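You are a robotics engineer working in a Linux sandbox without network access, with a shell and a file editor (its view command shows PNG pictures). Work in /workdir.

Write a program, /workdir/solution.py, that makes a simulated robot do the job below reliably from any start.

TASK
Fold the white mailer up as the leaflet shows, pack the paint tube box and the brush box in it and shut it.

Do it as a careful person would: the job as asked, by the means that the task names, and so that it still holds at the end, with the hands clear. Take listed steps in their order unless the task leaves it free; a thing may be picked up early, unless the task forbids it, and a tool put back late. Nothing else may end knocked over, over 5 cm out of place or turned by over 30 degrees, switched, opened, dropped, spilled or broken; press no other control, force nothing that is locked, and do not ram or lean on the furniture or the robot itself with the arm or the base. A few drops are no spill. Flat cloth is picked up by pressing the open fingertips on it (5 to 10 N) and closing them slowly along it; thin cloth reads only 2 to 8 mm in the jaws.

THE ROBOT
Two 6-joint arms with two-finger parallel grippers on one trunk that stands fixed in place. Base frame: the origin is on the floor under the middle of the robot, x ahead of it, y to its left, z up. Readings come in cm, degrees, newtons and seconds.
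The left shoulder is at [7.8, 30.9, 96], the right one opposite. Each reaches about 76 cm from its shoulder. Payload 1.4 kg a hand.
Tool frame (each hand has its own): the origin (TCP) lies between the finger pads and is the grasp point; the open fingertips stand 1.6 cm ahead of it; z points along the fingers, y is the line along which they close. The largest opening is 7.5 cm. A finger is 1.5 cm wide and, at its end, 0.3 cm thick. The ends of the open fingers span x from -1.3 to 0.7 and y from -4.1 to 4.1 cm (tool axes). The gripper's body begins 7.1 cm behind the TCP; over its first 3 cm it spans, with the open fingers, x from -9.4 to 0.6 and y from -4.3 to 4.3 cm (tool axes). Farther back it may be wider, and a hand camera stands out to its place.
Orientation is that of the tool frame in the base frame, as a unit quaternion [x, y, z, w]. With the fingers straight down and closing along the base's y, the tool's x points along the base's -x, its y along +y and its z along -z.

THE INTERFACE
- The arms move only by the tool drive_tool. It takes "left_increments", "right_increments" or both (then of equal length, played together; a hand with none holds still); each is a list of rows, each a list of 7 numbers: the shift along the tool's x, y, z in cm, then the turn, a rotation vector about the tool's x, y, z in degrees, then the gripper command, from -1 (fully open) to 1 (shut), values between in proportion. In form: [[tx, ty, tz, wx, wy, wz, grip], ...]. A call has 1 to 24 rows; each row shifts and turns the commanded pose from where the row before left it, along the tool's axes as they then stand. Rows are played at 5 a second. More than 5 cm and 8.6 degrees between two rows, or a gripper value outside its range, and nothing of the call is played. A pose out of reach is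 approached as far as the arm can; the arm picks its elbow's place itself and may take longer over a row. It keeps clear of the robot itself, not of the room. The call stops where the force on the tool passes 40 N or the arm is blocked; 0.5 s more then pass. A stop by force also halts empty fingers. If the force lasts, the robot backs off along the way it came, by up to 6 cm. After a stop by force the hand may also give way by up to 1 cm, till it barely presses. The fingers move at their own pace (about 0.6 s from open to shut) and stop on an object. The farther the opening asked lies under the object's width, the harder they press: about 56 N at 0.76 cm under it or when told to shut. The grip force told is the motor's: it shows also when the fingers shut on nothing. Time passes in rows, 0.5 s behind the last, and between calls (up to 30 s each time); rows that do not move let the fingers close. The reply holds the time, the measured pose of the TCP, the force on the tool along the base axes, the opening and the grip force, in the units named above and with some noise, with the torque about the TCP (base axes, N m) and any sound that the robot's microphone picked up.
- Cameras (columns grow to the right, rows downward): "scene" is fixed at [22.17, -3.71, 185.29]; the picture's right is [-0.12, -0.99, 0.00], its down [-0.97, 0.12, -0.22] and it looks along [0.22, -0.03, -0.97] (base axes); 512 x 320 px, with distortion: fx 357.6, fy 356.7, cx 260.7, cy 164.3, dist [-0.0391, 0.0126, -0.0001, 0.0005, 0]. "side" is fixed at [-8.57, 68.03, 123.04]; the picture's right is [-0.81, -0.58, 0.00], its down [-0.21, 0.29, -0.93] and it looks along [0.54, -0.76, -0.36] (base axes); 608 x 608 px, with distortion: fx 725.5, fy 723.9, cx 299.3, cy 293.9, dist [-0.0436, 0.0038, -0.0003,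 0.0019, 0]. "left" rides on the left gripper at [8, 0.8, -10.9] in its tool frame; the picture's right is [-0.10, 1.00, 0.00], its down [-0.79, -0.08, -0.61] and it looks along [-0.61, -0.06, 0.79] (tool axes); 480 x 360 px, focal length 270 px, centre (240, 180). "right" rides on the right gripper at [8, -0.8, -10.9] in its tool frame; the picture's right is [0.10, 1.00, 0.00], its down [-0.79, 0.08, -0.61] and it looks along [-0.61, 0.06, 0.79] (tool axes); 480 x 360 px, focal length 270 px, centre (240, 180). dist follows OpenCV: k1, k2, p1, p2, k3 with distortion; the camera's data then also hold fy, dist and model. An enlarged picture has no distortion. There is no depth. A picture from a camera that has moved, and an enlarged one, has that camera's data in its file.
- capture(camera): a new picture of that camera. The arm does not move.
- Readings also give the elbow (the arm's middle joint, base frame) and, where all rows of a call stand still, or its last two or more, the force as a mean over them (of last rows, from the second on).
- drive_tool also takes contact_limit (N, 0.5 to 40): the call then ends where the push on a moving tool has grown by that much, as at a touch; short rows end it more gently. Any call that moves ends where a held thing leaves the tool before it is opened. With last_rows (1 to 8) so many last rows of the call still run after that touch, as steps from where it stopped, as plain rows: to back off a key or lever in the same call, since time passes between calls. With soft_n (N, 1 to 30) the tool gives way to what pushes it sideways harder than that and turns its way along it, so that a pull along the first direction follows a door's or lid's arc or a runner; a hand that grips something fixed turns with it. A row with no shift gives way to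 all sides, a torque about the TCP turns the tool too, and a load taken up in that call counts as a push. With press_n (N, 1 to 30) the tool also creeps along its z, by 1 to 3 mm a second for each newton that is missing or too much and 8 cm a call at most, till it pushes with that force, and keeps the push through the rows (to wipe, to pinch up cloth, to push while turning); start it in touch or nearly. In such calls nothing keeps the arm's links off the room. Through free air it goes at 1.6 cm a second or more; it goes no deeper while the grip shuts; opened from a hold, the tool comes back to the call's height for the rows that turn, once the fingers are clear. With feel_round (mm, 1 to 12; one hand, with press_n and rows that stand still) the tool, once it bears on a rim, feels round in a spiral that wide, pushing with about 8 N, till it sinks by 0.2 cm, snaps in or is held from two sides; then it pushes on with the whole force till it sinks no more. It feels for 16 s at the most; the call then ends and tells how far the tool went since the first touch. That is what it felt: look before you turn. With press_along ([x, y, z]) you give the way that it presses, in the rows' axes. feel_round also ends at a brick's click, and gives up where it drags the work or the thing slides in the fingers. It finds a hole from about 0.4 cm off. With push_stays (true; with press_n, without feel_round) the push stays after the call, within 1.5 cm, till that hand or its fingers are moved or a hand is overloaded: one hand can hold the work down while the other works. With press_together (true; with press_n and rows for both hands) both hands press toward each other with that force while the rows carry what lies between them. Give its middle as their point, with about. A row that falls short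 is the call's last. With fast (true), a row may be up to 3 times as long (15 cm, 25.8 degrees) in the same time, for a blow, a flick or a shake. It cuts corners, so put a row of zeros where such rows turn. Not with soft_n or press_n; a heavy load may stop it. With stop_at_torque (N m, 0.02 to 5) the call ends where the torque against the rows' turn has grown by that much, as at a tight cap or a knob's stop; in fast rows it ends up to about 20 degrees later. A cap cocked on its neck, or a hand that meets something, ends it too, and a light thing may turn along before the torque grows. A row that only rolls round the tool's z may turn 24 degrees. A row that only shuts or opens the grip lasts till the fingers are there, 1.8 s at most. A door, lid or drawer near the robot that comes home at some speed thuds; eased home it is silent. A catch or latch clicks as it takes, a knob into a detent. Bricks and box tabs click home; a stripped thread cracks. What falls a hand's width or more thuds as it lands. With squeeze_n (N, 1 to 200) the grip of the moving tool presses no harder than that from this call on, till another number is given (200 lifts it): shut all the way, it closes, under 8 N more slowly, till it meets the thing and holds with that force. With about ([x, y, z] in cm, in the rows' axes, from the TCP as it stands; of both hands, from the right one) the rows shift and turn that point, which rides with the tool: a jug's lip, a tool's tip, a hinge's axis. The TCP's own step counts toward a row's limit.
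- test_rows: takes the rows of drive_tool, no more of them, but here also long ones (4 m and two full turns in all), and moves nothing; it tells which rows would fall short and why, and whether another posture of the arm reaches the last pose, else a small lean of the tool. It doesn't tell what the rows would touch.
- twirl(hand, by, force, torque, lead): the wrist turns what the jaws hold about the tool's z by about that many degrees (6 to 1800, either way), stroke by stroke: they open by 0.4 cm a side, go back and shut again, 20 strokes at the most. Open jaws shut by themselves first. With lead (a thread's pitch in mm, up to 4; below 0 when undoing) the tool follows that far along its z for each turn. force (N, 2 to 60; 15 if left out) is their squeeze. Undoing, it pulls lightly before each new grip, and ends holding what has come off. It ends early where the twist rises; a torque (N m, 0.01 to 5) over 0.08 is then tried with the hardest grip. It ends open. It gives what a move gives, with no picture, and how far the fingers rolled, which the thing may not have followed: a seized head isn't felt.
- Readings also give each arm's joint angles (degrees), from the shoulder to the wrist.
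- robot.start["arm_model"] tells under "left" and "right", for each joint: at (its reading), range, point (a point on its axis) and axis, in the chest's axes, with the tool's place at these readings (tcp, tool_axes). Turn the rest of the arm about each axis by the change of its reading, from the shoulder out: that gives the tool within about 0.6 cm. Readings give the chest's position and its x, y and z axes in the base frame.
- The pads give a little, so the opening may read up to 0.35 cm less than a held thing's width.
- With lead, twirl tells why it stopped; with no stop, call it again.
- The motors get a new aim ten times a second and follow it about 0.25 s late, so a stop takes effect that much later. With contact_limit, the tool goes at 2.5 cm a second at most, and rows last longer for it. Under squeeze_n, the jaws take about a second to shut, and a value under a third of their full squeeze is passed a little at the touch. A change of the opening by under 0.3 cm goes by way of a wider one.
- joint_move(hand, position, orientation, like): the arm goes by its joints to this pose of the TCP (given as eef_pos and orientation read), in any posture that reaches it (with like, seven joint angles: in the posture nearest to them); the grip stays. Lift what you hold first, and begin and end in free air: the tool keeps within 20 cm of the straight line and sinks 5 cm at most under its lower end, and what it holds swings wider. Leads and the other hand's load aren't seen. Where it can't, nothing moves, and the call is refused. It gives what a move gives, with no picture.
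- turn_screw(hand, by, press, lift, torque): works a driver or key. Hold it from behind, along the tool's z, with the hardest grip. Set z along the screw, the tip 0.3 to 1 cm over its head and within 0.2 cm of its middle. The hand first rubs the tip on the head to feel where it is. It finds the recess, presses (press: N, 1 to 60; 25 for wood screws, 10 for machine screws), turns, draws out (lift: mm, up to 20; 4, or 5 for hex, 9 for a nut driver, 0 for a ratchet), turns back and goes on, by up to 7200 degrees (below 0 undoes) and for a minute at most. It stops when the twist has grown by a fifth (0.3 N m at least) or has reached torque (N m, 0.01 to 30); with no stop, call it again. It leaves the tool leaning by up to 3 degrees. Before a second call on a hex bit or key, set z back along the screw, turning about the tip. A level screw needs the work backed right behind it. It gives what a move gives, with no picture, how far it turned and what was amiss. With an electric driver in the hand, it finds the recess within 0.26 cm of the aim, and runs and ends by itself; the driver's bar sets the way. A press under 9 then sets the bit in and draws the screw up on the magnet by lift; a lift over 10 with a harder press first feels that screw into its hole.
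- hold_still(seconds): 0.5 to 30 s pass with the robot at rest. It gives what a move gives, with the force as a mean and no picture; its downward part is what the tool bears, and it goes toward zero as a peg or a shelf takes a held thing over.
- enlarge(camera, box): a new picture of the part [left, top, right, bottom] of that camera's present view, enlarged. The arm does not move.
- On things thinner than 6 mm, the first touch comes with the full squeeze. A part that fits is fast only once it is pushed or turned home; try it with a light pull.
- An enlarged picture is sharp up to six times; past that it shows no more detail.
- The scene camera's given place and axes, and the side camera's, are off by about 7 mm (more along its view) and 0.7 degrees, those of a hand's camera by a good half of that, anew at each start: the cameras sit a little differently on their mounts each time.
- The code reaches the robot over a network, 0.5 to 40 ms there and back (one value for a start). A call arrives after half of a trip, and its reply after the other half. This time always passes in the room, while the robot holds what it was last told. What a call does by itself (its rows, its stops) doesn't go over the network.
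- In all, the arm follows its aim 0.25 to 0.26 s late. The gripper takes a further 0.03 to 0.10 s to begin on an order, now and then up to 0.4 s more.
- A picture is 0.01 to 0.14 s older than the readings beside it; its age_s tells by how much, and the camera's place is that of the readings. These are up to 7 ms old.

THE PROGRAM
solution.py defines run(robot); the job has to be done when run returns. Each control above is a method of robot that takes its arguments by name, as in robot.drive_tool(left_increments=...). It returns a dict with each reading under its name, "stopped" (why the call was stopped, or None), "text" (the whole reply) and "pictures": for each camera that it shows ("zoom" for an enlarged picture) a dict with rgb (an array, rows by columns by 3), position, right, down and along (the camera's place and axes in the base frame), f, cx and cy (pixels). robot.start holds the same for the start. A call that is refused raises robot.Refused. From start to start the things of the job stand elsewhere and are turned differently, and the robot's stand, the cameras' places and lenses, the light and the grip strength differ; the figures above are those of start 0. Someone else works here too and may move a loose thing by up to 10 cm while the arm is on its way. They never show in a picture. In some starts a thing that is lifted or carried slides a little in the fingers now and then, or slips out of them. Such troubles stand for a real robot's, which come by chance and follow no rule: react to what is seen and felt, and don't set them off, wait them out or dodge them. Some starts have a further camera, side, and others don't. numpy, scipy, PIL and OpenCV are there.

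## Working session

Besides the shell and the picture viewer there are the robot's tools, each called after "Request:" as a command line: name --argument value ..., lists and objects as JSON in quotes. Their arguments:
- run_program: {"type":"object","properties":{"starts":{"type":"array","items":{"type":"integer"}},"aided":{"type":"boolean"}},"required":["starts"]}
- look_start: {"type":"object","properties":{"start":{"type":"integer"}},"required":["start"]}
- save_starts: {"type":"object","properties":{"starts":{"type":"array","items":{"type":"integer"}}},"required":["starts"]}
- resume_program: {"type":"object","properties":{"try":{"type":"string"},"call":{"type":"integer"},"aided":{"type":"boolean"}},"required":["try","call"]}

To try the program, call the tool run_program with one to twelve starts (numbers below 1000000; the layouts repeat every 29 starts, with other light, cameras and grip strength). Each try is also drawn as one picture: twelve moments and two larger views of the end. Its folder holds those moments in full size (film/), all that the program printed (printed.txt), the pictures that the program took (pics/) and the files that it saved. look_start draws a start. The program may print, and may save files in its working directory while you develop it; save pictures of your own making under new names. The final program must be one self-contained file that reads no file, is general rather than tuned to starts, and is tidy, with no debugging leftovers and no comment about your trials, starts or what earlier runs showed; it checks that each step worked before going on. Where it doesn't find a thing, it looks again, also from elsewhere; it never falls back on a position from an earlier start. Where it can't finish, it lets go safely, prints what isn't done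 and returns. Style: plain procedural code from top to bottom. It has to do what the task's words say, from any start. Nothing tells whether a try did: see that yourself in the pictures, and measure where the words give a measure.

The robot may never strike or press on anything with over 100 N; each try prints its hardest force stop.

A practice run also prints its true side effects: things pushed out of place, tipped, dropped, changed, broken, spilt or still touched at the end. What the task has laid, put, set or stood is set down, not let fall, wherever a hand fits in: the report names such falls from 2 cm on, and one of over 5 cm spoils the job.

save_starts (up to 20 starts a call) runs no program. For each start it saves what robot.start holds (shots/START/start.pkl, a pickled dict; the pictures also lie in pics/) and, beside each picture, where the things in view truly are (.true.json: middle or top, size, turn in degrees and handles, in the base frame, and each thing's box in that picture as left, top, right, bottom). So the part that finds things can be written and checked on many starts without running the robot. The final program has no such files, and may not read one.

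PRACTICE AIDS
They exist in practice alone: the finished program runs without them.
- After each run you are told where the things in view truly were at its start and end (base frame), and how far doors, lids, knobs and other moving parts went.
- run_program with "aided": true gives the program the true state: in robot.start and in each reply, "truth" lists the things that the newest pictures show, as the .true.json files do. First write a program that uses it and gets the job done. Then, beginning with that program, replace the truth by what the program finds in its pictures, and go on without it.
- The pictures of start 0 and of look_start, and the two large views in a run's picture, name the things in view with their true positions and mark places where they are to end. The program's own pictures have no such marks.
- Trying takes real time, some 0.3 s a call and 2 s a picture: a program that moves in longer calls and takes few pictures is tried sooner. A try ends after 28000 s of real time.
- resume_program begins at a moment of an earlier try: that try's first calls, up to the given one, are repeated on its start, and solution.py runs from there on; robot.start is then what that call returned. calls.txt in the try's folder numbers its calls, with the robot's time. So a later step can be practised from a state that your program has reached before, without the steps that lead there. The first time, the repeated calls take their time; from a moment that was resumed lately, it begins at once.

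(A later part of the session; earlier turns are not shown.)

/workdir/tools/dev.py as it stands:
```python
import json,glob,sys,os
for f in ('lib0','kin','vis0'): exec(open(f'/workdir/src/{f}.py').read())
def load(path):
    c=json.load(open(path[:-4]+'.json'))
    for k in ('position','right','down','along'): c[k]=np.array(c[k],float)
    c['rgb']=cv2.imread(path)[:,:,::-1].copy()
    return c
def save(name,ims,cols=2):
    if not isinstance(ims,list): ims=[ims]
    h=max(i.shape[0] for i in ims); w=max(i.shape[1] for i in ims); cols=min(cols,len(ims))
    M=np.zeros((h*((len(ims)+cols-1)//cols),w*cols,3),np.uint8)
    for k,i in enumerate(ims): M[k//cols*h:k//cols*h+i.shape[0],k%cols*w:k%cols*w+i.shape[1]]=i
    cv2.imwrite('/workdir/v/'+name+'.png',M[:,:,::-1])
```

```bash
cd /workdir; cat src/s3.py
```

```text
def about(t,point,turn,shift=Z3):
    o,Rb=S['box']; c=o+Rb@np.array(point,float); Q=rot(Rb@np.array(turn,float)); return (c+Q@(t[0]-c)+Rb@np.array(shift,float),Q@t[1],*t[2:])
def by(t,*shift): return about(t,Z3,Z3,shift)
def back_off(t,d,g=None): return (t[0]-d*t[1][:,2],t[1],t[2] if g is None else gap(g),Z3)
def polar(side,r,a,v,off=0):
    a=np.radians(a); return np.array([side*(4.4+r*np.cos(a)+off*np.sin(a)),v,.15+r*np.sin(a)-off*np.cos(a)])
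def on(panel,u,v,off=0):
    R,t=place(S['ang'])[panel]; return R@[u,v,off]+t
def sides():
    s=S['s']; return s,HANDS[::s][0],HANDS[::s][1]
def key(name,h): return name+h[0].upper()
def flank(s,lean,fwd): return ori(-90*s,lean,180)@rot([0,-fwd,0])
def plane(t,a,lean,flip=1):
    l=np.radians(lean); t,a=np.array(t,float),np.array(a,float); return frame(-np.sin(l)*t-np.cos(l)*a,x=flip*(np.cos(l)*t-np.sin(l)*a))
def upw(side,a): a=np.radians(a); return np.array([side*np.cos(a),0,np.sin(a)])
def tangent(side,a,T=1): a=np.radians(a); return T*np.array([-side*np.sin(a),0,np.cos(a)])
def carry(x,y,yaw): S['box']=(np.array([x,y,74.]),rot([0,0,yaw]))
def wait(t): S['last']=S['robot'].hold_still(seconds=t); S['n']+=1
def jaws(h): return S['last'][h+'_finger_gap']
ITEMS={R_:('paint tube box',4.),L_:('brush box',3.)}
def item_pose(h,xy,az,lean,g,z=0): return (np.array([*xy,74+ITEMS[h][1]-2.2+z]),ori(az,lean,az+180),g,Z3)
def pick(tag,lean=None):
    T={}
    for h in HANDS:
        xy,az=find_item(h,'first') if tag=='park' else S['item'][h]
        S[h]['lean']=lean or next((a for a in range(18,50,3) if min(room(h,*item_pose(h,xy,az,a,0,z)[:2]) for z in (0,8))>2),45)
        T[h]=item_pose(h,xy,az,S[h]['lean'],gap(5),7)
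    go(**T,step=3.5,turn=8,squeeze_n=200)
    T={h:(*find_item(h,tag),S[h]['lean']) for h in HANDS}
    go(**{h:[item_pose(h,*T[h],gap(4),3.5),item_pose(h,*T[h],gap(4))] for h in T},n=3)
    go(**{h:(None,None,1) for h in T},n=5,squeeze_n=25)
    go(**{h:item_pose(h,*T[h],1,2 if tag=='park' else 9) for h in T}); print('picked',[jaws(h) for h in HANDS])
def park():
    pick('park'); x0,y0=S['home'][:2]
    T={h:(np.array([np.clip(x0+14,50,54),y]),0,S[h]['lean']) for h,y in ((L_,max(y0+34,35)),(R_,-36))}
    go(**{h:[item_pose(h,*T[h],1,2),item_pose(h,*T[h],1,.3)] for h in T},step=3); go(**{h:item_pose(h,*T[h],1) for h in T},n=3)
    go(**{h:(None,None,gap(4)) for h in T},n=3,squeeze_n=200); go(**{h:item_pose(h,*T[h],gap(4),8) for h in T}); S['item']={h:T[h][:2] for h in T}
    for h in HANDS: print('parked',find_item(h,'parked'))
def pad(s,v,w,lean=8,fwd=-3,yaw=15,F=Z3,g=3,U=2.6,grip=None):
    R=rot([0,0,-s*yaw])@ori(-90*s,lean,180)@rot([0,-fwd,0]); return B(np.array([U,v*s,w])-s*R[:,1]*g/2+.6*R[:,0],R,gap(g) if grip is None else grip,F)
def scoop():
    ease=lambda h,*T:min(4,*(room(h,*t[:2]) for t in T)); low=.02
    S['s']=max((1,-1),key=lambda s:ease(HANDS[::s][0],pad(s,19.5,4),pad(s,19,0),pad(s,18.5,1.8,8,30),pad(s,14.8,.6,50,30,0))+.01*s*(S['home'][1]-2)); s,A,Bk=sides()
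    fwd={A:-3,Bk:max(range(-15,31,3),key=lambda f:ease(Bk,pad(-s,19.5,4,fwd=f),pad(-s,19,0,fwd=f))-.001*abs(f+3))}
    pads=lambda v,w,inward=0,down=0:{h:pad(t,v,w+.021*max(0,fwd[h]),fwd=fwd[h],F=[0,-inward*t,-down]) for h,t in SIDE.items()}; print('scoop side',s,fwd)
    for k in range(4):
        go(**pads(19.5,4),step=3.5,turn=8); measure('flat')
        go(**pads(19.3,.6)); go(**pads(19.1,low),step=.3,n=2); go(**pads(19.1,low,0,1.5),n=2); show('down')
        go(**pads(18.55,low,2.5,1),n=4); show('in')
        go(**{A:[pad(s,18.45,1.8,F=[0,-2.5*s,0]),pad(s,18.45,1.8,8,30,15,F=[0,-2.5*s,0]),pad(s,18.45,1.8,50,30,0,F=[0,-2.5*s,0])]},step=.6,turn=8)
        go(**{A:[pad(s,16,1.2,50,30,0,F=[0,-s,0]),pad(s,14.8,.6,50,30,0,F=[0,-s,0])]},step=.6)
        go(**{A:[pad(s,14.8,.6,50,30,0,g=g) for g in (2.4,1.8,1.2,.6)]+[pad(s,14.8,.6,50,30,0,g=.3,grip=1)]},n=2,hold=2); show('scooped',[A])
        go(**{Bk:[pads(19.5,2)[Bk],easy(Bk,pads(16,8)[Bk])]})
        if jaws(A)>.1 or S.get('dry'): break
        go(**{A:[pad(s,14.8,1.5,50,30,0),pad(s,17,6,50,30,0)]}); print('TEXT','SCOOP MISSED')
    else: raise RuntimeError('scoop')
    measure('held',**{key('inner',A):22,key('top',A):16}); S['grip']=tob(*now(A))
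def held(g=1): return B(*S['grip'],g,Z3)
def crease():
    s,A,Bk=sides(); x0=S['home'][0]
    carry(min(x0-2,max(38,x0-7.5)),2*s,0); go(**{A:by(held(),0,0,.2)})
    path=[about(held(),[4.4,0,0],[0,b,0],[0,0,-.3*b/45]) for b in np.linspace(0,45,5)]
    go(**{A:path},hold=8); go(**{A:path[::-1],Bk:B([-1.8,-7*s,8],ori(90*s,40,-90*s),gap(4),Z3)}); measure('down','back',back=11)
    go(**{Bk:[B([-1.8,-6*s,3]),B([-1.8,-6*s,.8])]}); go(**{Bk:B([-1.8,-6*s,.25],F=[0,0,-10])},n=4)
    t=by(held(gap(3)),0,0,.5); go(**{A:t},n=3); go(**{A:[by(t,0,5.5*s,.3),by(t,0,6*s,6)]}); S['ang'].update({key('inner',A):11,key('top',A):5})
def lifter(s,a,r,v,g,lean=50,fwd=0,T=0,drop=0,grip=None):
    z=flank(s,lean,fwd)[:,2]; R=frame(z,y=-s*tangent(1,a))
    off=.15+(6.73-v)*.83*np.cos(np.radians(a))+drop
    return B(polar(1,r,a,v*s,off)-s*R[:,1]*g/2,R,gap(g) if grip is None else grip,tangent(1,a,T))
def lid_up():
    s,A,Bk=sides(); entry=lambda:lifter(s,10,14.7,5.3,3,50,15,0,.3)
    go(**{A:by(entry(),0,7*s,6)}); measure('free','back')
    go(**{A:[by(entry(),0,3.5*s,0),entry()]})
    go(**{A:[lifter(s,a,14.7,5.3,3,50,15*max(0,1-a/50),1.5) for a in np.linspace(10,88,10)]})
    go(**{A:[lifter(s,90,13,4,3,52,0,1.5),lifter(s,90,11.2,1.5,3,55,0,1.5)]})
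    go(**{A:[lifter(s,90,11.2,1.5,g,55,0,1.5) for g in (2,1)]+[lifter(s,90,11.2,1.5,.3,55,0,1.5,0,1)]},n=2,hold=2); show('gripped',[A])
    assert jaws(A)>.1 or S.get('dry')
    S['grip']=(np.array([4.4,tipb(A)[1],tipb(A)[2]]),tob(*S[A]['aim'])[1])
    if S['box'][0][0]<36:
        go(**{A:lid_at(62,62)}); go(**{Bk:B([-1.8,-6*s,1.6],F=Z3)},n=3); carry(36.5,2*s,0)
        go(**{A:lid_at(62,62,z=.3),Bk:B([-1.8,-6*s,1.6])},step=1.5); go(**{A:lid_at(62,62),Bk:B([-1.8,-6*s,.25],F=[0,0,-10])},n=5); go(**{A:lid_at(90,90,[-1.5,0,0])})
    measure('gripped',back=88); S['grip']=(np.array([4.4,tipb(A)[1],tipb(A)[2]]),S['grip'][1])
def lid_at(wall,lid,F=Z3,z=0):
    t=about(B(*S['grip'],1,F),[4.4,0,5.02],[0,90-lid,0]); return by(t,*(polar(1,4.87,wall,0)-[4.4,0,5.02-z]))
def hold_down(wall=88,lid=88,N=14): return lid_at(wall,lid,[-N*np.cos(np.radians(wall)),0,-N])
def station(s): carry(max(np.clip(S['home'][0]+8,38.5,42),S['home'][0]-5.5),9*s,10*s)
def zfold():
    s,A,Bk=sides()
    go(**{A:lid_at(90,90,[-2,0,-7])},n=3); go(**{Bk:[B([-1.8,-6*s,1],F=Z3),B([-3,-12*s,8]),B([-2,-20*s,14],ori(90*s,40,-90*s),-1)]})
    for a,l in ((110,105),(130,120),(150,128),(168,130)):
        go(**{A:lid_at(a,l,tangent(1,a,3+(a-110)*.06)-(6-(a-110)*.08)*upw(1,a))},n=5)
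    go(**{A:(None,None,None,S[A]['F']+[0,0,-2.5])},n=3); show('fold',[A]); wait(30); look('fold',A)
    go(**{A:[lid_at(130,110),lid_at(95,92)]},n=3); go(**{A:lid_at(90,90,z=1.5)})
    station(s); go(**{A:[lid_at(90,90,z=1.5),lid_at(90,90),hold_down()],Bk:B([-2,-18*s,11],ori(90*s,42,-90*s))}); measure('station','back',back=85); show('station',[A])
def front_at(s,a,g,off=0,r=3,grip=None):
    return B(polar(-1,r,a,3*s)+off*tangent(-1,a),plane([0,s,0],upw(-1,a),42),gap(g) if grip is None else grip,Z3)
def front():
    s,A,Bk=sides(); s=-s; w,l=78,72
    t=front_at(s,45,6,1.5); go(**{A:[lid_at(88,88),lid_at(w,l,z=3.3)],Bk:[by(t,0,14*s,8),by(t,0,12*s,.5)]})
    go(**{Bk:t},step=1.5)
    go(**{A:[lid_at(w,l,z=z) for z in (2,1,0)]+[hold_down(N=5)],Bk:[front_at(s,45,5,1),front_at(s,45,3.5,.4),front_at(s,45,1.5),front_at(s,45,.3,grip=1)]},n=3,hold=3); show('front',[Bk])
    go(**{A:hold_down(),Bk:[front_at(s,a,.3,grip=1) for a in (55,65,75,85,95,100)]})
    go(**{Bk:[front_at(s,75,.3,grip=1),front_at(s,65,3),front_at(s,65,3,0,8)]},n=3); measure('creased','front','back',front=41,back=82)
def shove(s,a,T=0):
    p=polar(-1,4.87,a,3*s,.5)-1.1*upw(-1,78) if a<78 else polar(-1,3.9,a,3*s,.4)
    return B(p,plane([0,s,0],upw(-1,78),32),1,tangent(-1,max(a-8,85),T))
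def over():
    s,A,Bk=sides(); s=-s; a=S['ang']['front']; t=shove(s,a); T=4
    go(**{A:hold_down(),Bk:[by(t,-1.2,0,4),by(t,-1.2,0,0)]})
    go(**{Bk:[shove(s,a,3) for a in np.linspace(a,90,4)]},n=2); aim=90; trail=''
    for k in range(12):
        p=tipb(Bk); a=np.degrees(np.arctan2(p[2]-.15,-4.4-p[0]))%360+6; T=np.clip(T+.1*(aim-a),2,12); trail+='(%.0f r%.1f T%.0f)'%(a,np.hypot(p[2]-.15,p[0]+4.4),T)
        if a>144: break
        aim=min(a+15,154); go(**{Bk:shove(s,aim,T)},n=2)
    print(trail); wait(30); look('over',A)
    go(**{Bk:[shove(s,130,3),shove(s,100,1),shove(s,70),by(shove(s,70),0,3*s,5)]},n=3); measure('front','front','back',front=89,back=88,fearL=-10,fearR=-10)
def wrap(h,o,t,n,a,lean,flip,push=1,lead=0,low=0,r=2.6,deep=2.6,pinch=2):
    o,t,n,a=[np.array(x,float) for x in (o,t,n,a)]; R=plane(t,a,lean,flip)
    def P(T,N,g,back=0,grip=None,f=0,k=0): return B(o+T*t+(N-g/2)*n-back*R[:,2]-k*low*a,rot(np.cross(n,a)*lead*k)@R,gap(g) if grip is None else grip,f*unit(T*n-N*t))
    go(**{h:[P(r,-2,0,6,k=1),P(r,-2,0,k=1)]},turn=8)
    go(**{h:[P(r,-.3,0,f=push,k=1),P(.9*r,.43*r,0,f=push,k=1),P(.6*r,.8*r,0,f=push,k=1),*[P(1.2,2.2,1.1*j,f=push,k=1-j/4) for j in (1,2,3,4)],P(.3,2.5,4.4,f=push),P(-.8,2.5,4,f=push),P(-1.6,2.4,3,f=push),P(-deep,2.3,2.7)]},n=2)
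    go(**{h:[P(-deep,1.4,1.7),P(-deep,.6,.9),P(-deep,.45,.6,grip=1)]},n=2,hold=pinch); show('pinched',[h])
    return [P(-deep,1.4,2),P(-deep,2.4,4),P(1,2.6,4.4),P(3,2.6,4.4,5)]
def ear(h,side):
    s=SIDE[h]; wall=S['ang']['front' if side<0 else 'back']; name=key('fear' if side<0 else 'bear',h)
    out=wrap(h,polar(side,2.5,wall,8*s),[0,s,0],tangent(side,wall),upw(side,wall),*((48,1,1.5,18,1,3) if side<0 else (42,-1)))
    go(**{h:out},n=2); measure(name,name,'front','back',**{name:92})
def fear():
    s,A,Bk=sides(); go(**{A:hold_down()}); ear(Bk,-1)
def bear():
    s,A,Bk=sides(); go(**{A:hold_down(88,84),Bk:[B([-2,-18*s,12]),B([2,-18*s,10],flank(-s,45,0))]},turn=8); S['ang']['back']=88; ear(Bk,1)
def roller(s,v,w,lean,g,F=Z3,grip=None,fwd=33,u=0):
    R=flank(s,lean,fwd); return B(np.array([u,v*s,w])+s*R[:,1]*g/2,R,gap(g) if grip is None else grip,F)
def roll(h):
    s=SIDE[h]; arc=lambda a,r=8.3:(8.3+r*np.cos(np.radians(a))+.45*np.sin(np.radians(a)),.15+r*np.sin(np.radians(a))-.45*np.cos(np.radians(a)))
    go(**{h:[roller(s,*arc(a),l,0,fwd=f) for a,l,f in ((15,50,15),(30,48,20),(45,42,25),(60,35,30),(75,25,33),(90,18,33))]},n=2)
    go(**{h:[roller(s,v,w,l,g,F) for v,w,l,g,F in ((7.5,8,18,2,[0,-2*s,0]),(6,7.2,18,3.8,[0,-1.5*s,-1]),(5,5.6,18,4.8,[0,0,-2]),(4.9,4,14,4.6,[0,0,-2]),(5.2,2.2,6,4,[0,0,-1]))]},n=3)
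    go(**{h:[roller(s,6.3,2.4,2,2.5),roller(s,7.1,2.4,0,1.5),roller(s,7.5,2.4,0,.95,grip=1)]},n=3,hold=2,squeeze_n=200); show('pinched',[h])
    for k in range(3):
        r=go(**{h:[roller(s,7.5,1.4,0,.95,[0,0,-10],grip=1)]},n=4,hold=2,squeeze_n=8); show('dragged',[h])
        if 'click' in r['text'] or S.get('dry'): break
        go(**{h:[roller(s,7.5,2.4,0,.95,grip=gap(1.4)),roller(s,7.5,2.4,0,.95,grip=1)]},n=3,hold=2,squeeze_n=200)
    else: look('no click',*HANDS); raise RuntimeError('click')
    S['ang'].update({key('outer',h):90,key('top',h):82,key('inner',h):98,key('fear',h):90,key('bear',h):90})
def side(raised,lowered):
    s,A,Bk=sides(); s=-s; under=lambda v,w=.7:roller(s,v,w,50,0,fwd=15)
    go(**{A:raised,Bk:[under(20.5,8),under(20.5)]},turn=8)
    go(**{Bk:under(16.6)},step=1); go(**{A:lowered()}); measure('under','front','back',**{key('outer',Bk):5,key('top',Bk):5,key('inner',Bk):8 if S['ang'].get(key('inner',Bk)) else 4}); go(**{A:lowered()[-1]},n=2)
    roll(Bk)
def side1(): side([lid_at(88,88),lid_at(80,76,z=2.2)],lambda:[lid_at(88,88),hold_down(90,90)])
def wall_at(z=0,N=0): return by(B(*S['grip'],1,[0,0,-N]),0,0,z)
def swap():
    s,A,Bk=sides()
    go(**{Bk:[roller(-s,7.1,2,0,1.8),roller(-s,7.1,1.8,0,1.8,fwd=48,u=1.3),roller(-s,7.5,1.8,0,.95,grip=1,fwd=48,u=1.3)]},n=3,hold=4,squeeze_n=30)
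    t=lid_at(88,88); go(**{A:t},n=2); go(**{A:(None,None,gap(3))},n=2); go(**{A:[back_off(t,10,3),B([-2,19*s,12],plane([0,s,0],[0,0,1],48))]}); measure('swapped','front','back')
    S['s']=-s; s,A,Bk=sides(); S['grip']=(tipb(A),tob(*S[A]['aim'])[1])
    go(**{A:wall_at(1.2)}); station(s); go(**{A:[wall_at(1.2),wall_at(0,8)],Bk:B([-2,-19*s,12])}); measure('station2')
def ears2():
    s,A,Bk=sides(); ear(Bk,-1); go(**{Bk:[B([-2,-18*s,12]),B([2,-18*s,10],flank(-s,45,0))]},turn=8); ear(Bk,1)
def side2(): side(wall_at(2.2),lambda:[wall_at(0,8)])
def pack():
    s,A,Bk=sides()
    go(**{Bk:[roller(-s,7.1,1.8,0,1.8),roller(-s,7.1,8,0,1.8),roller(-s,20,12,15,3)]},n=3,squeeze_n=200)
    go(**{A:wall_at(1)}); carry(max(40,S['home'][0]-6),0,0); go(**{A:[wall_at(1),wall_at(0,1)]}); t=wall_at(); t=(*t[:2],gap(1.9),Z3)
    go(**{A:t},n=3,squeeze_n=200); go(**{A:[by(t,0,0,7),roller(s,20,12,15,3)]}); measure('tray')
    pick('pack',24)
    for h,u,tilt in ((L_,1.3,8),(R_,-1.6,0)):
        s=SIDE[h]; w=ITEMS[h][1]-2.2+.3
        at=lambda v,z,g=1,F=Z3:B([u-np.sin(np.radians(tilt))*(w+z)*.5,v*s,w+z],rot([0,-tilt,0])@ori(-90*s,24,90*s),g,F)
        go(**{h:[at(18,9),at(0,7)]},step=3,turn=8); measure('carried'+h[0])
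        go(**{h:[at(0,6),at(0,.6)]},step=1.5); go(**{h:at(0,0,1,[0,0,-1.5])},n=3); show('set',[h])
        go(**{h:at(0,.1,gap(2))},n=4,squeeze_n=200); go(**{h:[at(0,7,gap(2)),at(16,9,gap(3))]},step=2)
    measure('packed'); print([(t['name'],tob(np.array(t['centre'])),t.get('tilt')) for t in S['tr'] if t['name'].endswith('box')])
def lid_grip(h,g,F=Z3,grip=None):
    s=SIDE[h]; return B(on('lid',10.7,5.4*s),plane([0,s,0],[0,0,1],65),gap(g) if grip is None else grip,F)
def tuck():
    s,A,Bk=sides(); S['ang']['lid']=3
    go(**{A:[back_off(lid_grip(A,3.5),9),lid_grip(A,3.5)]},turn=8); go(**{A:[lid_grip(A,1.5),lid_grip(A,.3,Z3,1),lid_grip(A,.3,[0,0,-8],1)]},n=3); show('lid',[A]); measure('lid','lid')
    R=place(S['ang'])['lid'][0]
    out=wrap(Bk,on('lid',17.8,-2*s),R[:,0],R[:,2],[0,-s,0],35,-1,push=2); look('tuck',A); wait(30); look('tuck',A)
    go(**{Bk:out},n=2); measure('tuck','tuck','lid',tuck=100)
def wing(h):
    s=SIDE[h]; R=place(S['ang'])['lid'][0]
    return wrap(h,on('lid',12.1,7.27*s),[0,s,0],R[:,2],R[:,0],65,1,r=2.3,deep=2.3)
def wings():
    s,A,Bk=sides(); go(**{Bk:B([7,-16*s,15],plane([0,-s,0],[0,0,1],60))}); out={Bk:wing(Bk)}
    go(**{Bk:(None,None,None,np.array([0,0,-6.])),A:lid_grip(A,.3,Z3,1)},n=2); go(**{A:[lid_grip(A,3),back_off(lid_grip(A,3),9)]},n=3); measure('wing','lid',**{key('wing',Bk):172})
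    out[A]=wing(A); go(**{Bk:(None,None,None,Z3)},n=2); go(**out,n=2); measure('wings','wingL','wingR','tuck','lid',wingL=95,wingR=95)
def pusher(s,a,F=Z3,r=6.5,off=.6): return B(on('back',9.3,2*s)+r*upw(1,90+a)-off*tangent(1,90+a),plane([0,s,0],[0,0,1],50),1,F)
def close():
    s,A,Bk=sides(); block=B(on('front',-8.3,-3.5*s,-.55),plane([0,-s,0],upw(-1,80),48),1,Z3)
    go(**{A:[by(pusher(s,-10),1.5,14*s,6),by(pusher(s,-10),.5,0,2),pusher(s,-10)],Bk:[by(block,-2,-8*s,6),by(block,-1.5,0,0),block]})
    go(**{A:[pusher(s,a) for a in range(0,56,11)]},n=2); measure('half','lid','tuck',lid=55)
    for a in (65,75,85):
        go(**{A:pusher(s,a,[0,0,-1])},n=3); look('closing',*HANDS)
    go(**{A:pusher(s,92,[0,0,-5])},n=4,hold=3); look('closed',*HANDS); show('closed',[A])
    go(**{A:pusher(s,92,[0,0,-12])},n=4,hold=3); look('pressed',*HANDS)
    go(**{A:[pusher(s,85),by(pusher(s,85),0,10*s,9)],Bk:[by(block,-1.5,0,0),by(block,-3,-10*s,9)]},n=3); measure('shut',lid=90); wait(10); look('end','scene',*HANDS)
STAGES=[start,park,scoop,crease,lid_up,zfold,front,over,fear,bear,side1,swap,ears2,side2,pack,tuck,wings,close]
```

```bash
cd /workdir; cat src/lib1.py src/aid.py src/dev.py mk.py
```

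```text
import time, pickle
import numpy as np, cv2
from scipy.spatial.transform import Rotation as Rot
np.set_printoptions(precision=1,suppress=True,linewidth=200)
S={}
HANDS=('left','right'); L_,R_=HANDS
SIDE={'left':1,'right':-1}
TIP=np.array([0.0,0,1.45])
LAG_UP=np.array([.29,.58,.52,.42,.38,.42]); LAG_DOWN=np.array([.29,.95,.55,.42,.4,.38])
def unit(v):
    v=np.asarray(v,float); return v/np.linalg.norm(v)
def rot(v): return Rot.from_rotvec(np.asarray(v,float),degrees=True).as_matrix()
def rvec(R): return Rot.from_matrix(R).as_rotvec(degrees=True)
def frame(z,x=None,y=None):
    z=unit(z)
    if y is None: y=np.cross(z,x)
    x=unit(np.cross(y,z)); return np.stack([x,np.cross(z,x),z],1)
def ori(az,tilt,xaz):
    a,b=np.radians([az,xaz])
    return rot(np.array([np.sin(a),-np.cos(a),0])*tilt)@frame([0,0,-1],x=[np.cos(b),np.sin(b),0])
def read(h):
    r=S['last']; return np.array(r[h+'_eef_pos'],float),Rot.from_quat(r[h+'_orientation']).as_matrix()
def true_pose(h,q,cal=None):
    cal=S[h]['cal'] if cal is None else cal
    p,R=fk(h,q+cal[:6]); R=R@rot(cal[9:12]); return p+cal[6:9]+R@TIP,R
def joints_for(h,tip,R):
    cal=S[h]['cal']; q,m=ik(h,tip-R@TIP-cal[6:9],R@rot(-cal[9:12])); q=q-cal[:6]
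    return q,min(m,(q-LIM[:,0]).min(),(LIM[:,1]-q).min())
def now(h): return true_pose(h,ik(h,*read(h))[0])
def tob(p,R=None):
    o,Rb=S['box']; return Rb.T@(p-o) if R is None else (Rb.T@(p-o),Rb.T@R)
def tipb(h): return tob(now(h)[0])
def rebase(h):
    H=S[h]; H['cmd']=read(h); H['aim']=now(h); H['q']=ik(h,*read(h))[0]; H['lead']=np.zeros(6); H['F']=np.zeros(3)
def begin(robot):
    S['robot']=robot; S['last']=robot.start; S['n']=0
    for h in HANDS:
        S[h]={'cal':np.zeros(12),'shots':[],'g':1-2*robot.start[h+'_finger_gap']/7.5 if .3<robot.start[h+'_finger_gap']<7.3 else (-1. if robot.start[h+'_finger_gap']>7 else 1.)}; rebase(h)
def gap(x): return float(np.clip(1-2*x/7.5,-1,1))
def B(tip,R=None,g=None,F=None):
    o,Rb=S['box']; return (None if tip is None else o+Rb@np.array(tip,float),None if R is None else Rb@R,g,None if F is None else Rb@np.array(F,float))
KP=np.array([80,80,80,10,10,10.])
def jac(h,q):
    p,R=fk(h,q); J=[]
    for d in np.eye(6)*.01:
        p2,R2=fk(h,q+d); J.append((p2+R2@TIP-p-R@TIP)/np.radians(.01)/100)
    return np.array(J)
def go(left=None,right=None,step=2.5,turn=6.0,n=1,hold=0,ff=1.0,**kw):
    T={h:(t if isinstance(t,list) else [t]) for h,t in (('left',left),('right',right)) if t is not None}
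    K=max(len(t) for t in T.values()); way={h:[] for h in T}; cur={h:(*S[h]['aim'],S[h]['g'],S[h]['F']) for h in T}
    for k in range(K):
        N=n; nxt={}
        for h,t in T.items():
            t=t[min(k,len(t)-1)]; t=tuple(t)+(None,)*(4-len(t))
            nxt[h]=[a if b is None else b for a,b in zip(cur[h],t)]
            N=max(N,int(np.ceil(np.linalg.norm(nxt[h][0]-cur[h][0])/step+np.linalg.norm(nxt[h][3]-cur[h][3])/3-1e-6)),int(np.ceil(np.linalg.norm(rvec(cur[h][1].T@nxt[h][1]))/turn-1e-6)))
        for h in T:
            p,R,g,F=cur[h]; w=rvec(R.T@nxt[h][1])
            way[h]+=[(p+(nxt[h][0]-p)*f,R@rot(w*f),nxt[h][2],F+(nxt[h][3]-F)*f) for f in np.arange(1,N+1)/N]
        cur=nxt
    poses={}
    for h in T:
        H=S[h]; poses[h]=[(*H['cmd'],H['g'])]; worst=99
        q=ik(h,*read(h))[0]; H['lead']=np.clip(H['lead']+H['q']-q,-LAG_DOWN,LAG_UP); H['q']=q
        for tip,R,g,F in way[h]+[way[h][-1]]*hold:
            q,m=joints_for(h,tip,R); d=q-H['q']; worst=min(worst,m)
            H['lead']=np.clip(H['lead']+d*6,-LAG_DOWN*ff,LAG_UP*ff); H['q']=q
            poses[h].append((*fk(h,q+H['lead']+(np.degrees(jac(h,q)@F/KP) if F.any() else 0)),g))
        if worst<2.5: print('MARGIN',h,worst,q)
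        H['cmd']=poses[h][-1][:2]; H['aim']=(tip,R); H['g']=g; H['F']=F
    rows={h:[] for h in T}
    for i in range(1,len(poses[h])):
        d={h:(P[i-1][1].T@(P[i][0]-P[i-1][0]),rvec(P[i-1][1].T@P[i][1])) for h,P in poses.items()}
        N=1+int(max(max(np.linalg.norm(t)/4.9,np.linalg.norm(w)/8.5) for t,w in d.values()))
        for h,(t,w) in d.items(): rows[h]+=[[*map(float,rot(-w*k/N)@t/N),*map(float,w/N),float(poses[h][i][2])] for k in range(N)]
    for i in range(0,len(rows[h]),24):
        r=S['last']=S['robot'].drive_tool(**{h+'_increments':rows[h][i:i+24] for h in T},**kw); S['n']+=1
        odd=[l for l in r['text'].split('\n') if not l.startswith(('clock','left_','right_','chest','truth','left joints allow','right joints allow','stops so far'))]
        if odd: print(S['n'],'TEXT',odd)
        if r['stopped']:
            for h in T: rebase(h)
            assert S.get('may_stop')
            break
    return r
def settle(h,times=2,axes=np.eye(3),limit=6):
    for _ in range(times):
        e=axes.T@axes@(S[h]['aim'][0]-now(h)[0])
        if np.linalg.norm(e)<.08: break
        go(**{h:(None,None,None,S[h]['F']+np.clip(2.5*e,-limit/times,limit/times))},n=2)
def show(tag,hs=HANDS):
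    r=S['last']
    for h in hs:
        print(S['n'],tag,h[0],'tip',tipb(h),'err',S['box'][1].T@(now(h)[0]-S[h]['aim'][0]),'F',(S['box'][1].T@r[h+'_wrist_force']).round().astype(int),'g',r[h+'_finger_gap'])
def cap(c):
    S['n']+=1; r=S['robot'].capture(camera=c); S['tr']=r.get('truth',[]); return r['pictures'][c]
SHORT={'right ':'R','left ':'L','front ear':'fe','back ear':'be','outer wall':'out','inner wall':'in','wall top':'top',' wall':'','lid wing':'wing'}
def truth(tag,T=None):
    T=S['tr'] if T is None else T; s=' '.join(f"{t['name'][13:]}={t['now']:.0f}" for t in sorted(T,key=lambda t:t['name']) if 'now' in t and abs(t['now'])>=2.5)
    for a,b in SHORT.items(): s=s.replace(a,b)
    print(S['n'],tag,s,*['@%s %s %s y%d t%d'%(*t['centre'],t['yaw']+90,t['tilt']) for t in T if t['name']=='white mailer'])
def look(tag,*cams):
    T={}
    for c in cams or ('right',):
        cap(c); T.update({t['name']:t for t in S['tr']})
    S['tr']=list(T.values()); truth(tag)
def thing(name):
    t=[t for t in S['tr'] if t['name']==name]
    if not t: cap('scene'); t=[t for t in S['tr'] if t['name']==name]
    return t[0]
def true_box():
    if S.get("dry"): return
    t=thing('white mailer'); S['box']=(np.array([*t['centre'][:2],74]),rot([0,0,t['yaw']+90]))
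def proj(c,P):
    d=np.asarray(P,float)-c['position']
    z=d@c['along']; x=d@c['right']/z; y=d@c['down']/z
    if c.get('dist') is not None:
        k1,k2,p1,p2,k3=c['dist']; r=x*x+y*y; g=1+k1*r+k2*r*r+k3*r**3
        x,y=x*g+2*p1*x*y+p2*(r+2*x*x), y*g+p1*(r+2*y*y)+2*p2*x*y
    return np.stack([c['f']*x+c['cx'],c.get('fy',c['f'])*y+c['cy']],-1)
def zoom(cam,P,rad):
    c=S.setdefault('cam_'+cam,None) or cap(cam); S['cam_'+cam]=c
    q=proj(c,P); w=rad*c['f']/((np.array(P)-c['position'])@c['along']); H,W=c['rgb'].shape[:2]
    wx=w*W/H
    b=[int(max(0,q[0]-wx)),int(max(0,q[1]-w)),int(min(W,q[0]+wx)),int(min(H,q[1]+w))]
    S['n']+=1; r=S['robot'].enlarge(camera=cam,box=b); S['tr']=r.get('truth',[])
    return r['pictures']['zoom']
def shot(h):
    c=cap(h); c['read']=read(h); c['q']=ik(h,*read(h))[0]; c['hand']=h; return c
def seat(c):
    h=c['hand']; p,R=c['read']; tip,Rt=true_pose(h,c['q']); d=dict(c,tip=tip,R=Rt)
    d['position']=tip+Rt@(R.T@(c['position']-p)+S[h]['mount']-TIP)
    for k in ('right','down','along'): d[k]=Rt@R.T@c[k]
    return d
def calib(c,ang={},names=None):
    o,Rb=S['box']; h=c['hand']; c=seat(c); tip,R=c['tip'],c['R']; H=S[h]
    x,cc,q,m=fit_cam(cam_in(c,o,Rb),ang,tob(tip),names)
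    H['shots'].append((c['q'],tip+Rb@x[:3],rot(Rb@x[3:])@R))
    def res(cal):
        e=[cal/([1.5]*6+[1.]*3+[.5]*3)]
        for qq,p,R in H['shots']:
            p2,R2=true_pose(h,qq,cal); e+=[(p2-p)/.1,rvec(R2@R.T)/.25]
        return np.concatenate(e)
    H['cal']=least_squares(res,H['cal']).x; H['aim']=true_pose(h,H['q'])
    print('calib',h,x,q[:2])
BULK=np.array([[9,0,-12],[.6,4.3,-8],[.6,-4.3,-8],[-9.4,4.3,-8],[-9.4,-4.3,-8],[-4.45,0,-13],[-4.45,0,-17]])
def room(h,tip,R):
    q,m=joints_for(h,tip,R); P=tip+(BULK-TIP)@R.T
    return min(m/3,(np.hypot(np.maximum(P[:,0]-13,0),np.maximum(np.abs(P[:,2]-90.5)-1.5,0))-[2,0,0,0,0,3.5,3.5]).min())
def easy(h,t):
    tip,R=t[:2]; e=unit([*(tip[:2]-[6,30*SIDE[h]]),0]); best=None
    for a in sorted(range(-30,46,3),key=abs):
        Q=rot(np.cross(e,[0,0,1])*a)@R; m=room(h,tip,Q)
        if best is None or m>best[0]: best=(m,Q)
        if m>2.5: break
    return (tip,best[1],*t[2:])
Z3=np.zeros(3)
NAMES={'front wall':'front','back wall':'back','lid':'lid','tuck flap':'tuck'}
for _n,_w in (('L','left'),('R','right')):
    NAMES.update({_w+' '+a:b+_n for a,b in (('front ear','fear'),('back ear','bear'),('outer wall','outer'),('wall top','top'),('inner wall','inner'),('lid wing','wing'))})
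def packed(c): return dict(c,rgb=cv2.imencode('.png',c['rgb'])[1])
def gather(cams,centre,rad=17):
    C={};T={}
    for c in cams:
        if c=='scene': S['cam_scene']=S['robot'].start['pictures']['scene'] if 'cam_scene' not in S else S['cam_scene']; C[c]=zoom('scene',centre,rad)
        else: C[c]=shot(c)
        T.update({t['name']:t for t in S['tr']})
    S['tr']=list(T.values()); return C
def dump(tag,C,**k):
    pickle.dump(dict(k,tag=tag,C={n:packed(c) for n,c in C.items()},truth=S['tr'],box=S['box'],ang=dict(S['ang']),hands={h:dict(cal=S[h]['cal'],mount=S[h].get('mount'),q=ik(h,*read(h))[0],gap=S['last'][h+'_finger_gap']) for h in HANDS}),open('d%03d_%s.pkl'%(S['n'],tag),'wb'))
def measure(tag,*free,**ang):
    S['ang'].update(ang)
    if S.get('dry'): return
    C=gather((*HANDS,'scene'),S['box'][0]+S['box'][1]@[3,0,3]); dump(tag,C,free=free); truth(tag); true_box()
    for t in S['tr']:
        if NAMES.get(t['name'][13:]) in free: S['ang'][NAMES[t['name'][13:]]]=t['now']
def find_item(h,tag):
    name=ITEMS[h][0]
    if S.get('dry'): t=thing(name); return S['item'].get(h,(np.array(t['centre'][:2]),(t['yaw']+90)%180-90))
    if tag!='first': dump('item_'+tag,gather((h,),None),hand=h,prior=S['item'][h])
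    t=thing(name); S['item'][h]=(np.array(t['centre'][:2]),(t['yaw']+90)%180-90); return S['item'][h]
def start():
    S['tr']=S['robot'].start['truth']; true_box(); S['ang']={}; S['item']={}; C={h:[] for h in HANDS}; o=S['box'][0]; S['home']=o.copy(); S['s']=1 if o[1]>2 else -1
    go(**{h:(np.array([np.clip(now(h)[0][0],26,34),22.*s,97]),ori(0,0,180),-1) for h,s in SIDE.items()},step=4,turn=8)
    for k,(tip,a) in enumerate((([0,11.5,9],(90,15,130)),([0,12,6.5],(70,28,80)),([0,14,7],(90,40,150)))):
        go(**{h:easy(h,(B(np.array(tip)*[1,s,1])[0],ori(-a[0]*s,a[1],a[2]*s),-1)) for h,s in SIDE.items()},step=3.5,turn=8)
        if k==0 and not S.get('dry'): dump('start',gather(('scene',),o+S['box'][1]@[6,0,0],24),scene=packed(S['robot'].start['pictures']['scene']))
        for h in HANDS: C[h].append(shot(h))
    if S.get('dry'): return
    dump('calib',{h+str(k):c for h in HANDS for k,c in enumerate(C[h])})
    for h in HANDS:
        c=C[h][0]; m=mount(dict(c,rgb=np.max([c['rgb'] for c in C[h]],0)),*c['read']); print('mount',h,m); S[h]['mount']=m[0]
        for c in C[h]: calib(c)
import builtins
def log(*a,**k): builtins.print(*a,**k,file=open('log.txt','a'))
def print(*a,**k):
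    log(*a,**k)
    if S.get('loud') or any(isinstance(x,str) and x in ('TEXT','MARGIN') for x in a): builtins.print(*a,**k)
def checkpoint(name):
    keep={k:v for k,v in S.items() if k not in ('robot','last','tr') and not k.startswith('cam_')}
    pickle.dump(keep,open('ck_%s.pkl'%name,'wb')); log('== %s at call %d, t=%.0f'%(name,S['n'],S['last']['clock']))
def run(robot):
    begin(robot); todo=STAGES
    if RESUME:
        import base64
        S.update(pickle.loads(base64.b64decode(RESUME[1]))); S['tr']=robot.start.get('truth',[])
        todo=STAGES[[f.__name__ for f in STAGES].index(RESUME[0])+1:]
    for f in todo:
        if f.__name__==LOUD: S['loud']=True
        f(); checkpoint(f.__name__)
        if f.__name__==UNTIL: break
# usage: mk.py STAGEFILE [from=RUN:stage] [until=stage]
import sys,glob,base64,pickle,py_compile
a=dict(x.split('=') for x in sys.argv[2:]); src=''.join(open(f'/workdir/src/{n}.py').read()+'\n' for n in ('lib1','kin','vis0',*sys.argv[1].split(','),'dev'))
res=None
if 'from' in a:
    run,st=a['from'].split(':'); d=sorted(glob.glob(f'/workdir/runs/{run}*'))[0]; raw=open(f'{d}/ck_{st}.pkl','rb').read()
    res=(st,base64.b64encode(raw).decode()); print('resume',d.split('/')[-1],'call',pickle.loads(raw)['n'])
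open('/workdir/solution.py','w').write(src+f'RESUME={res!r}\nUNTIL={a.get("until")!r}\nLOUD={a.get("loud","start")!r}\n'); py_compile.compile('/workdir/solution.py')
```

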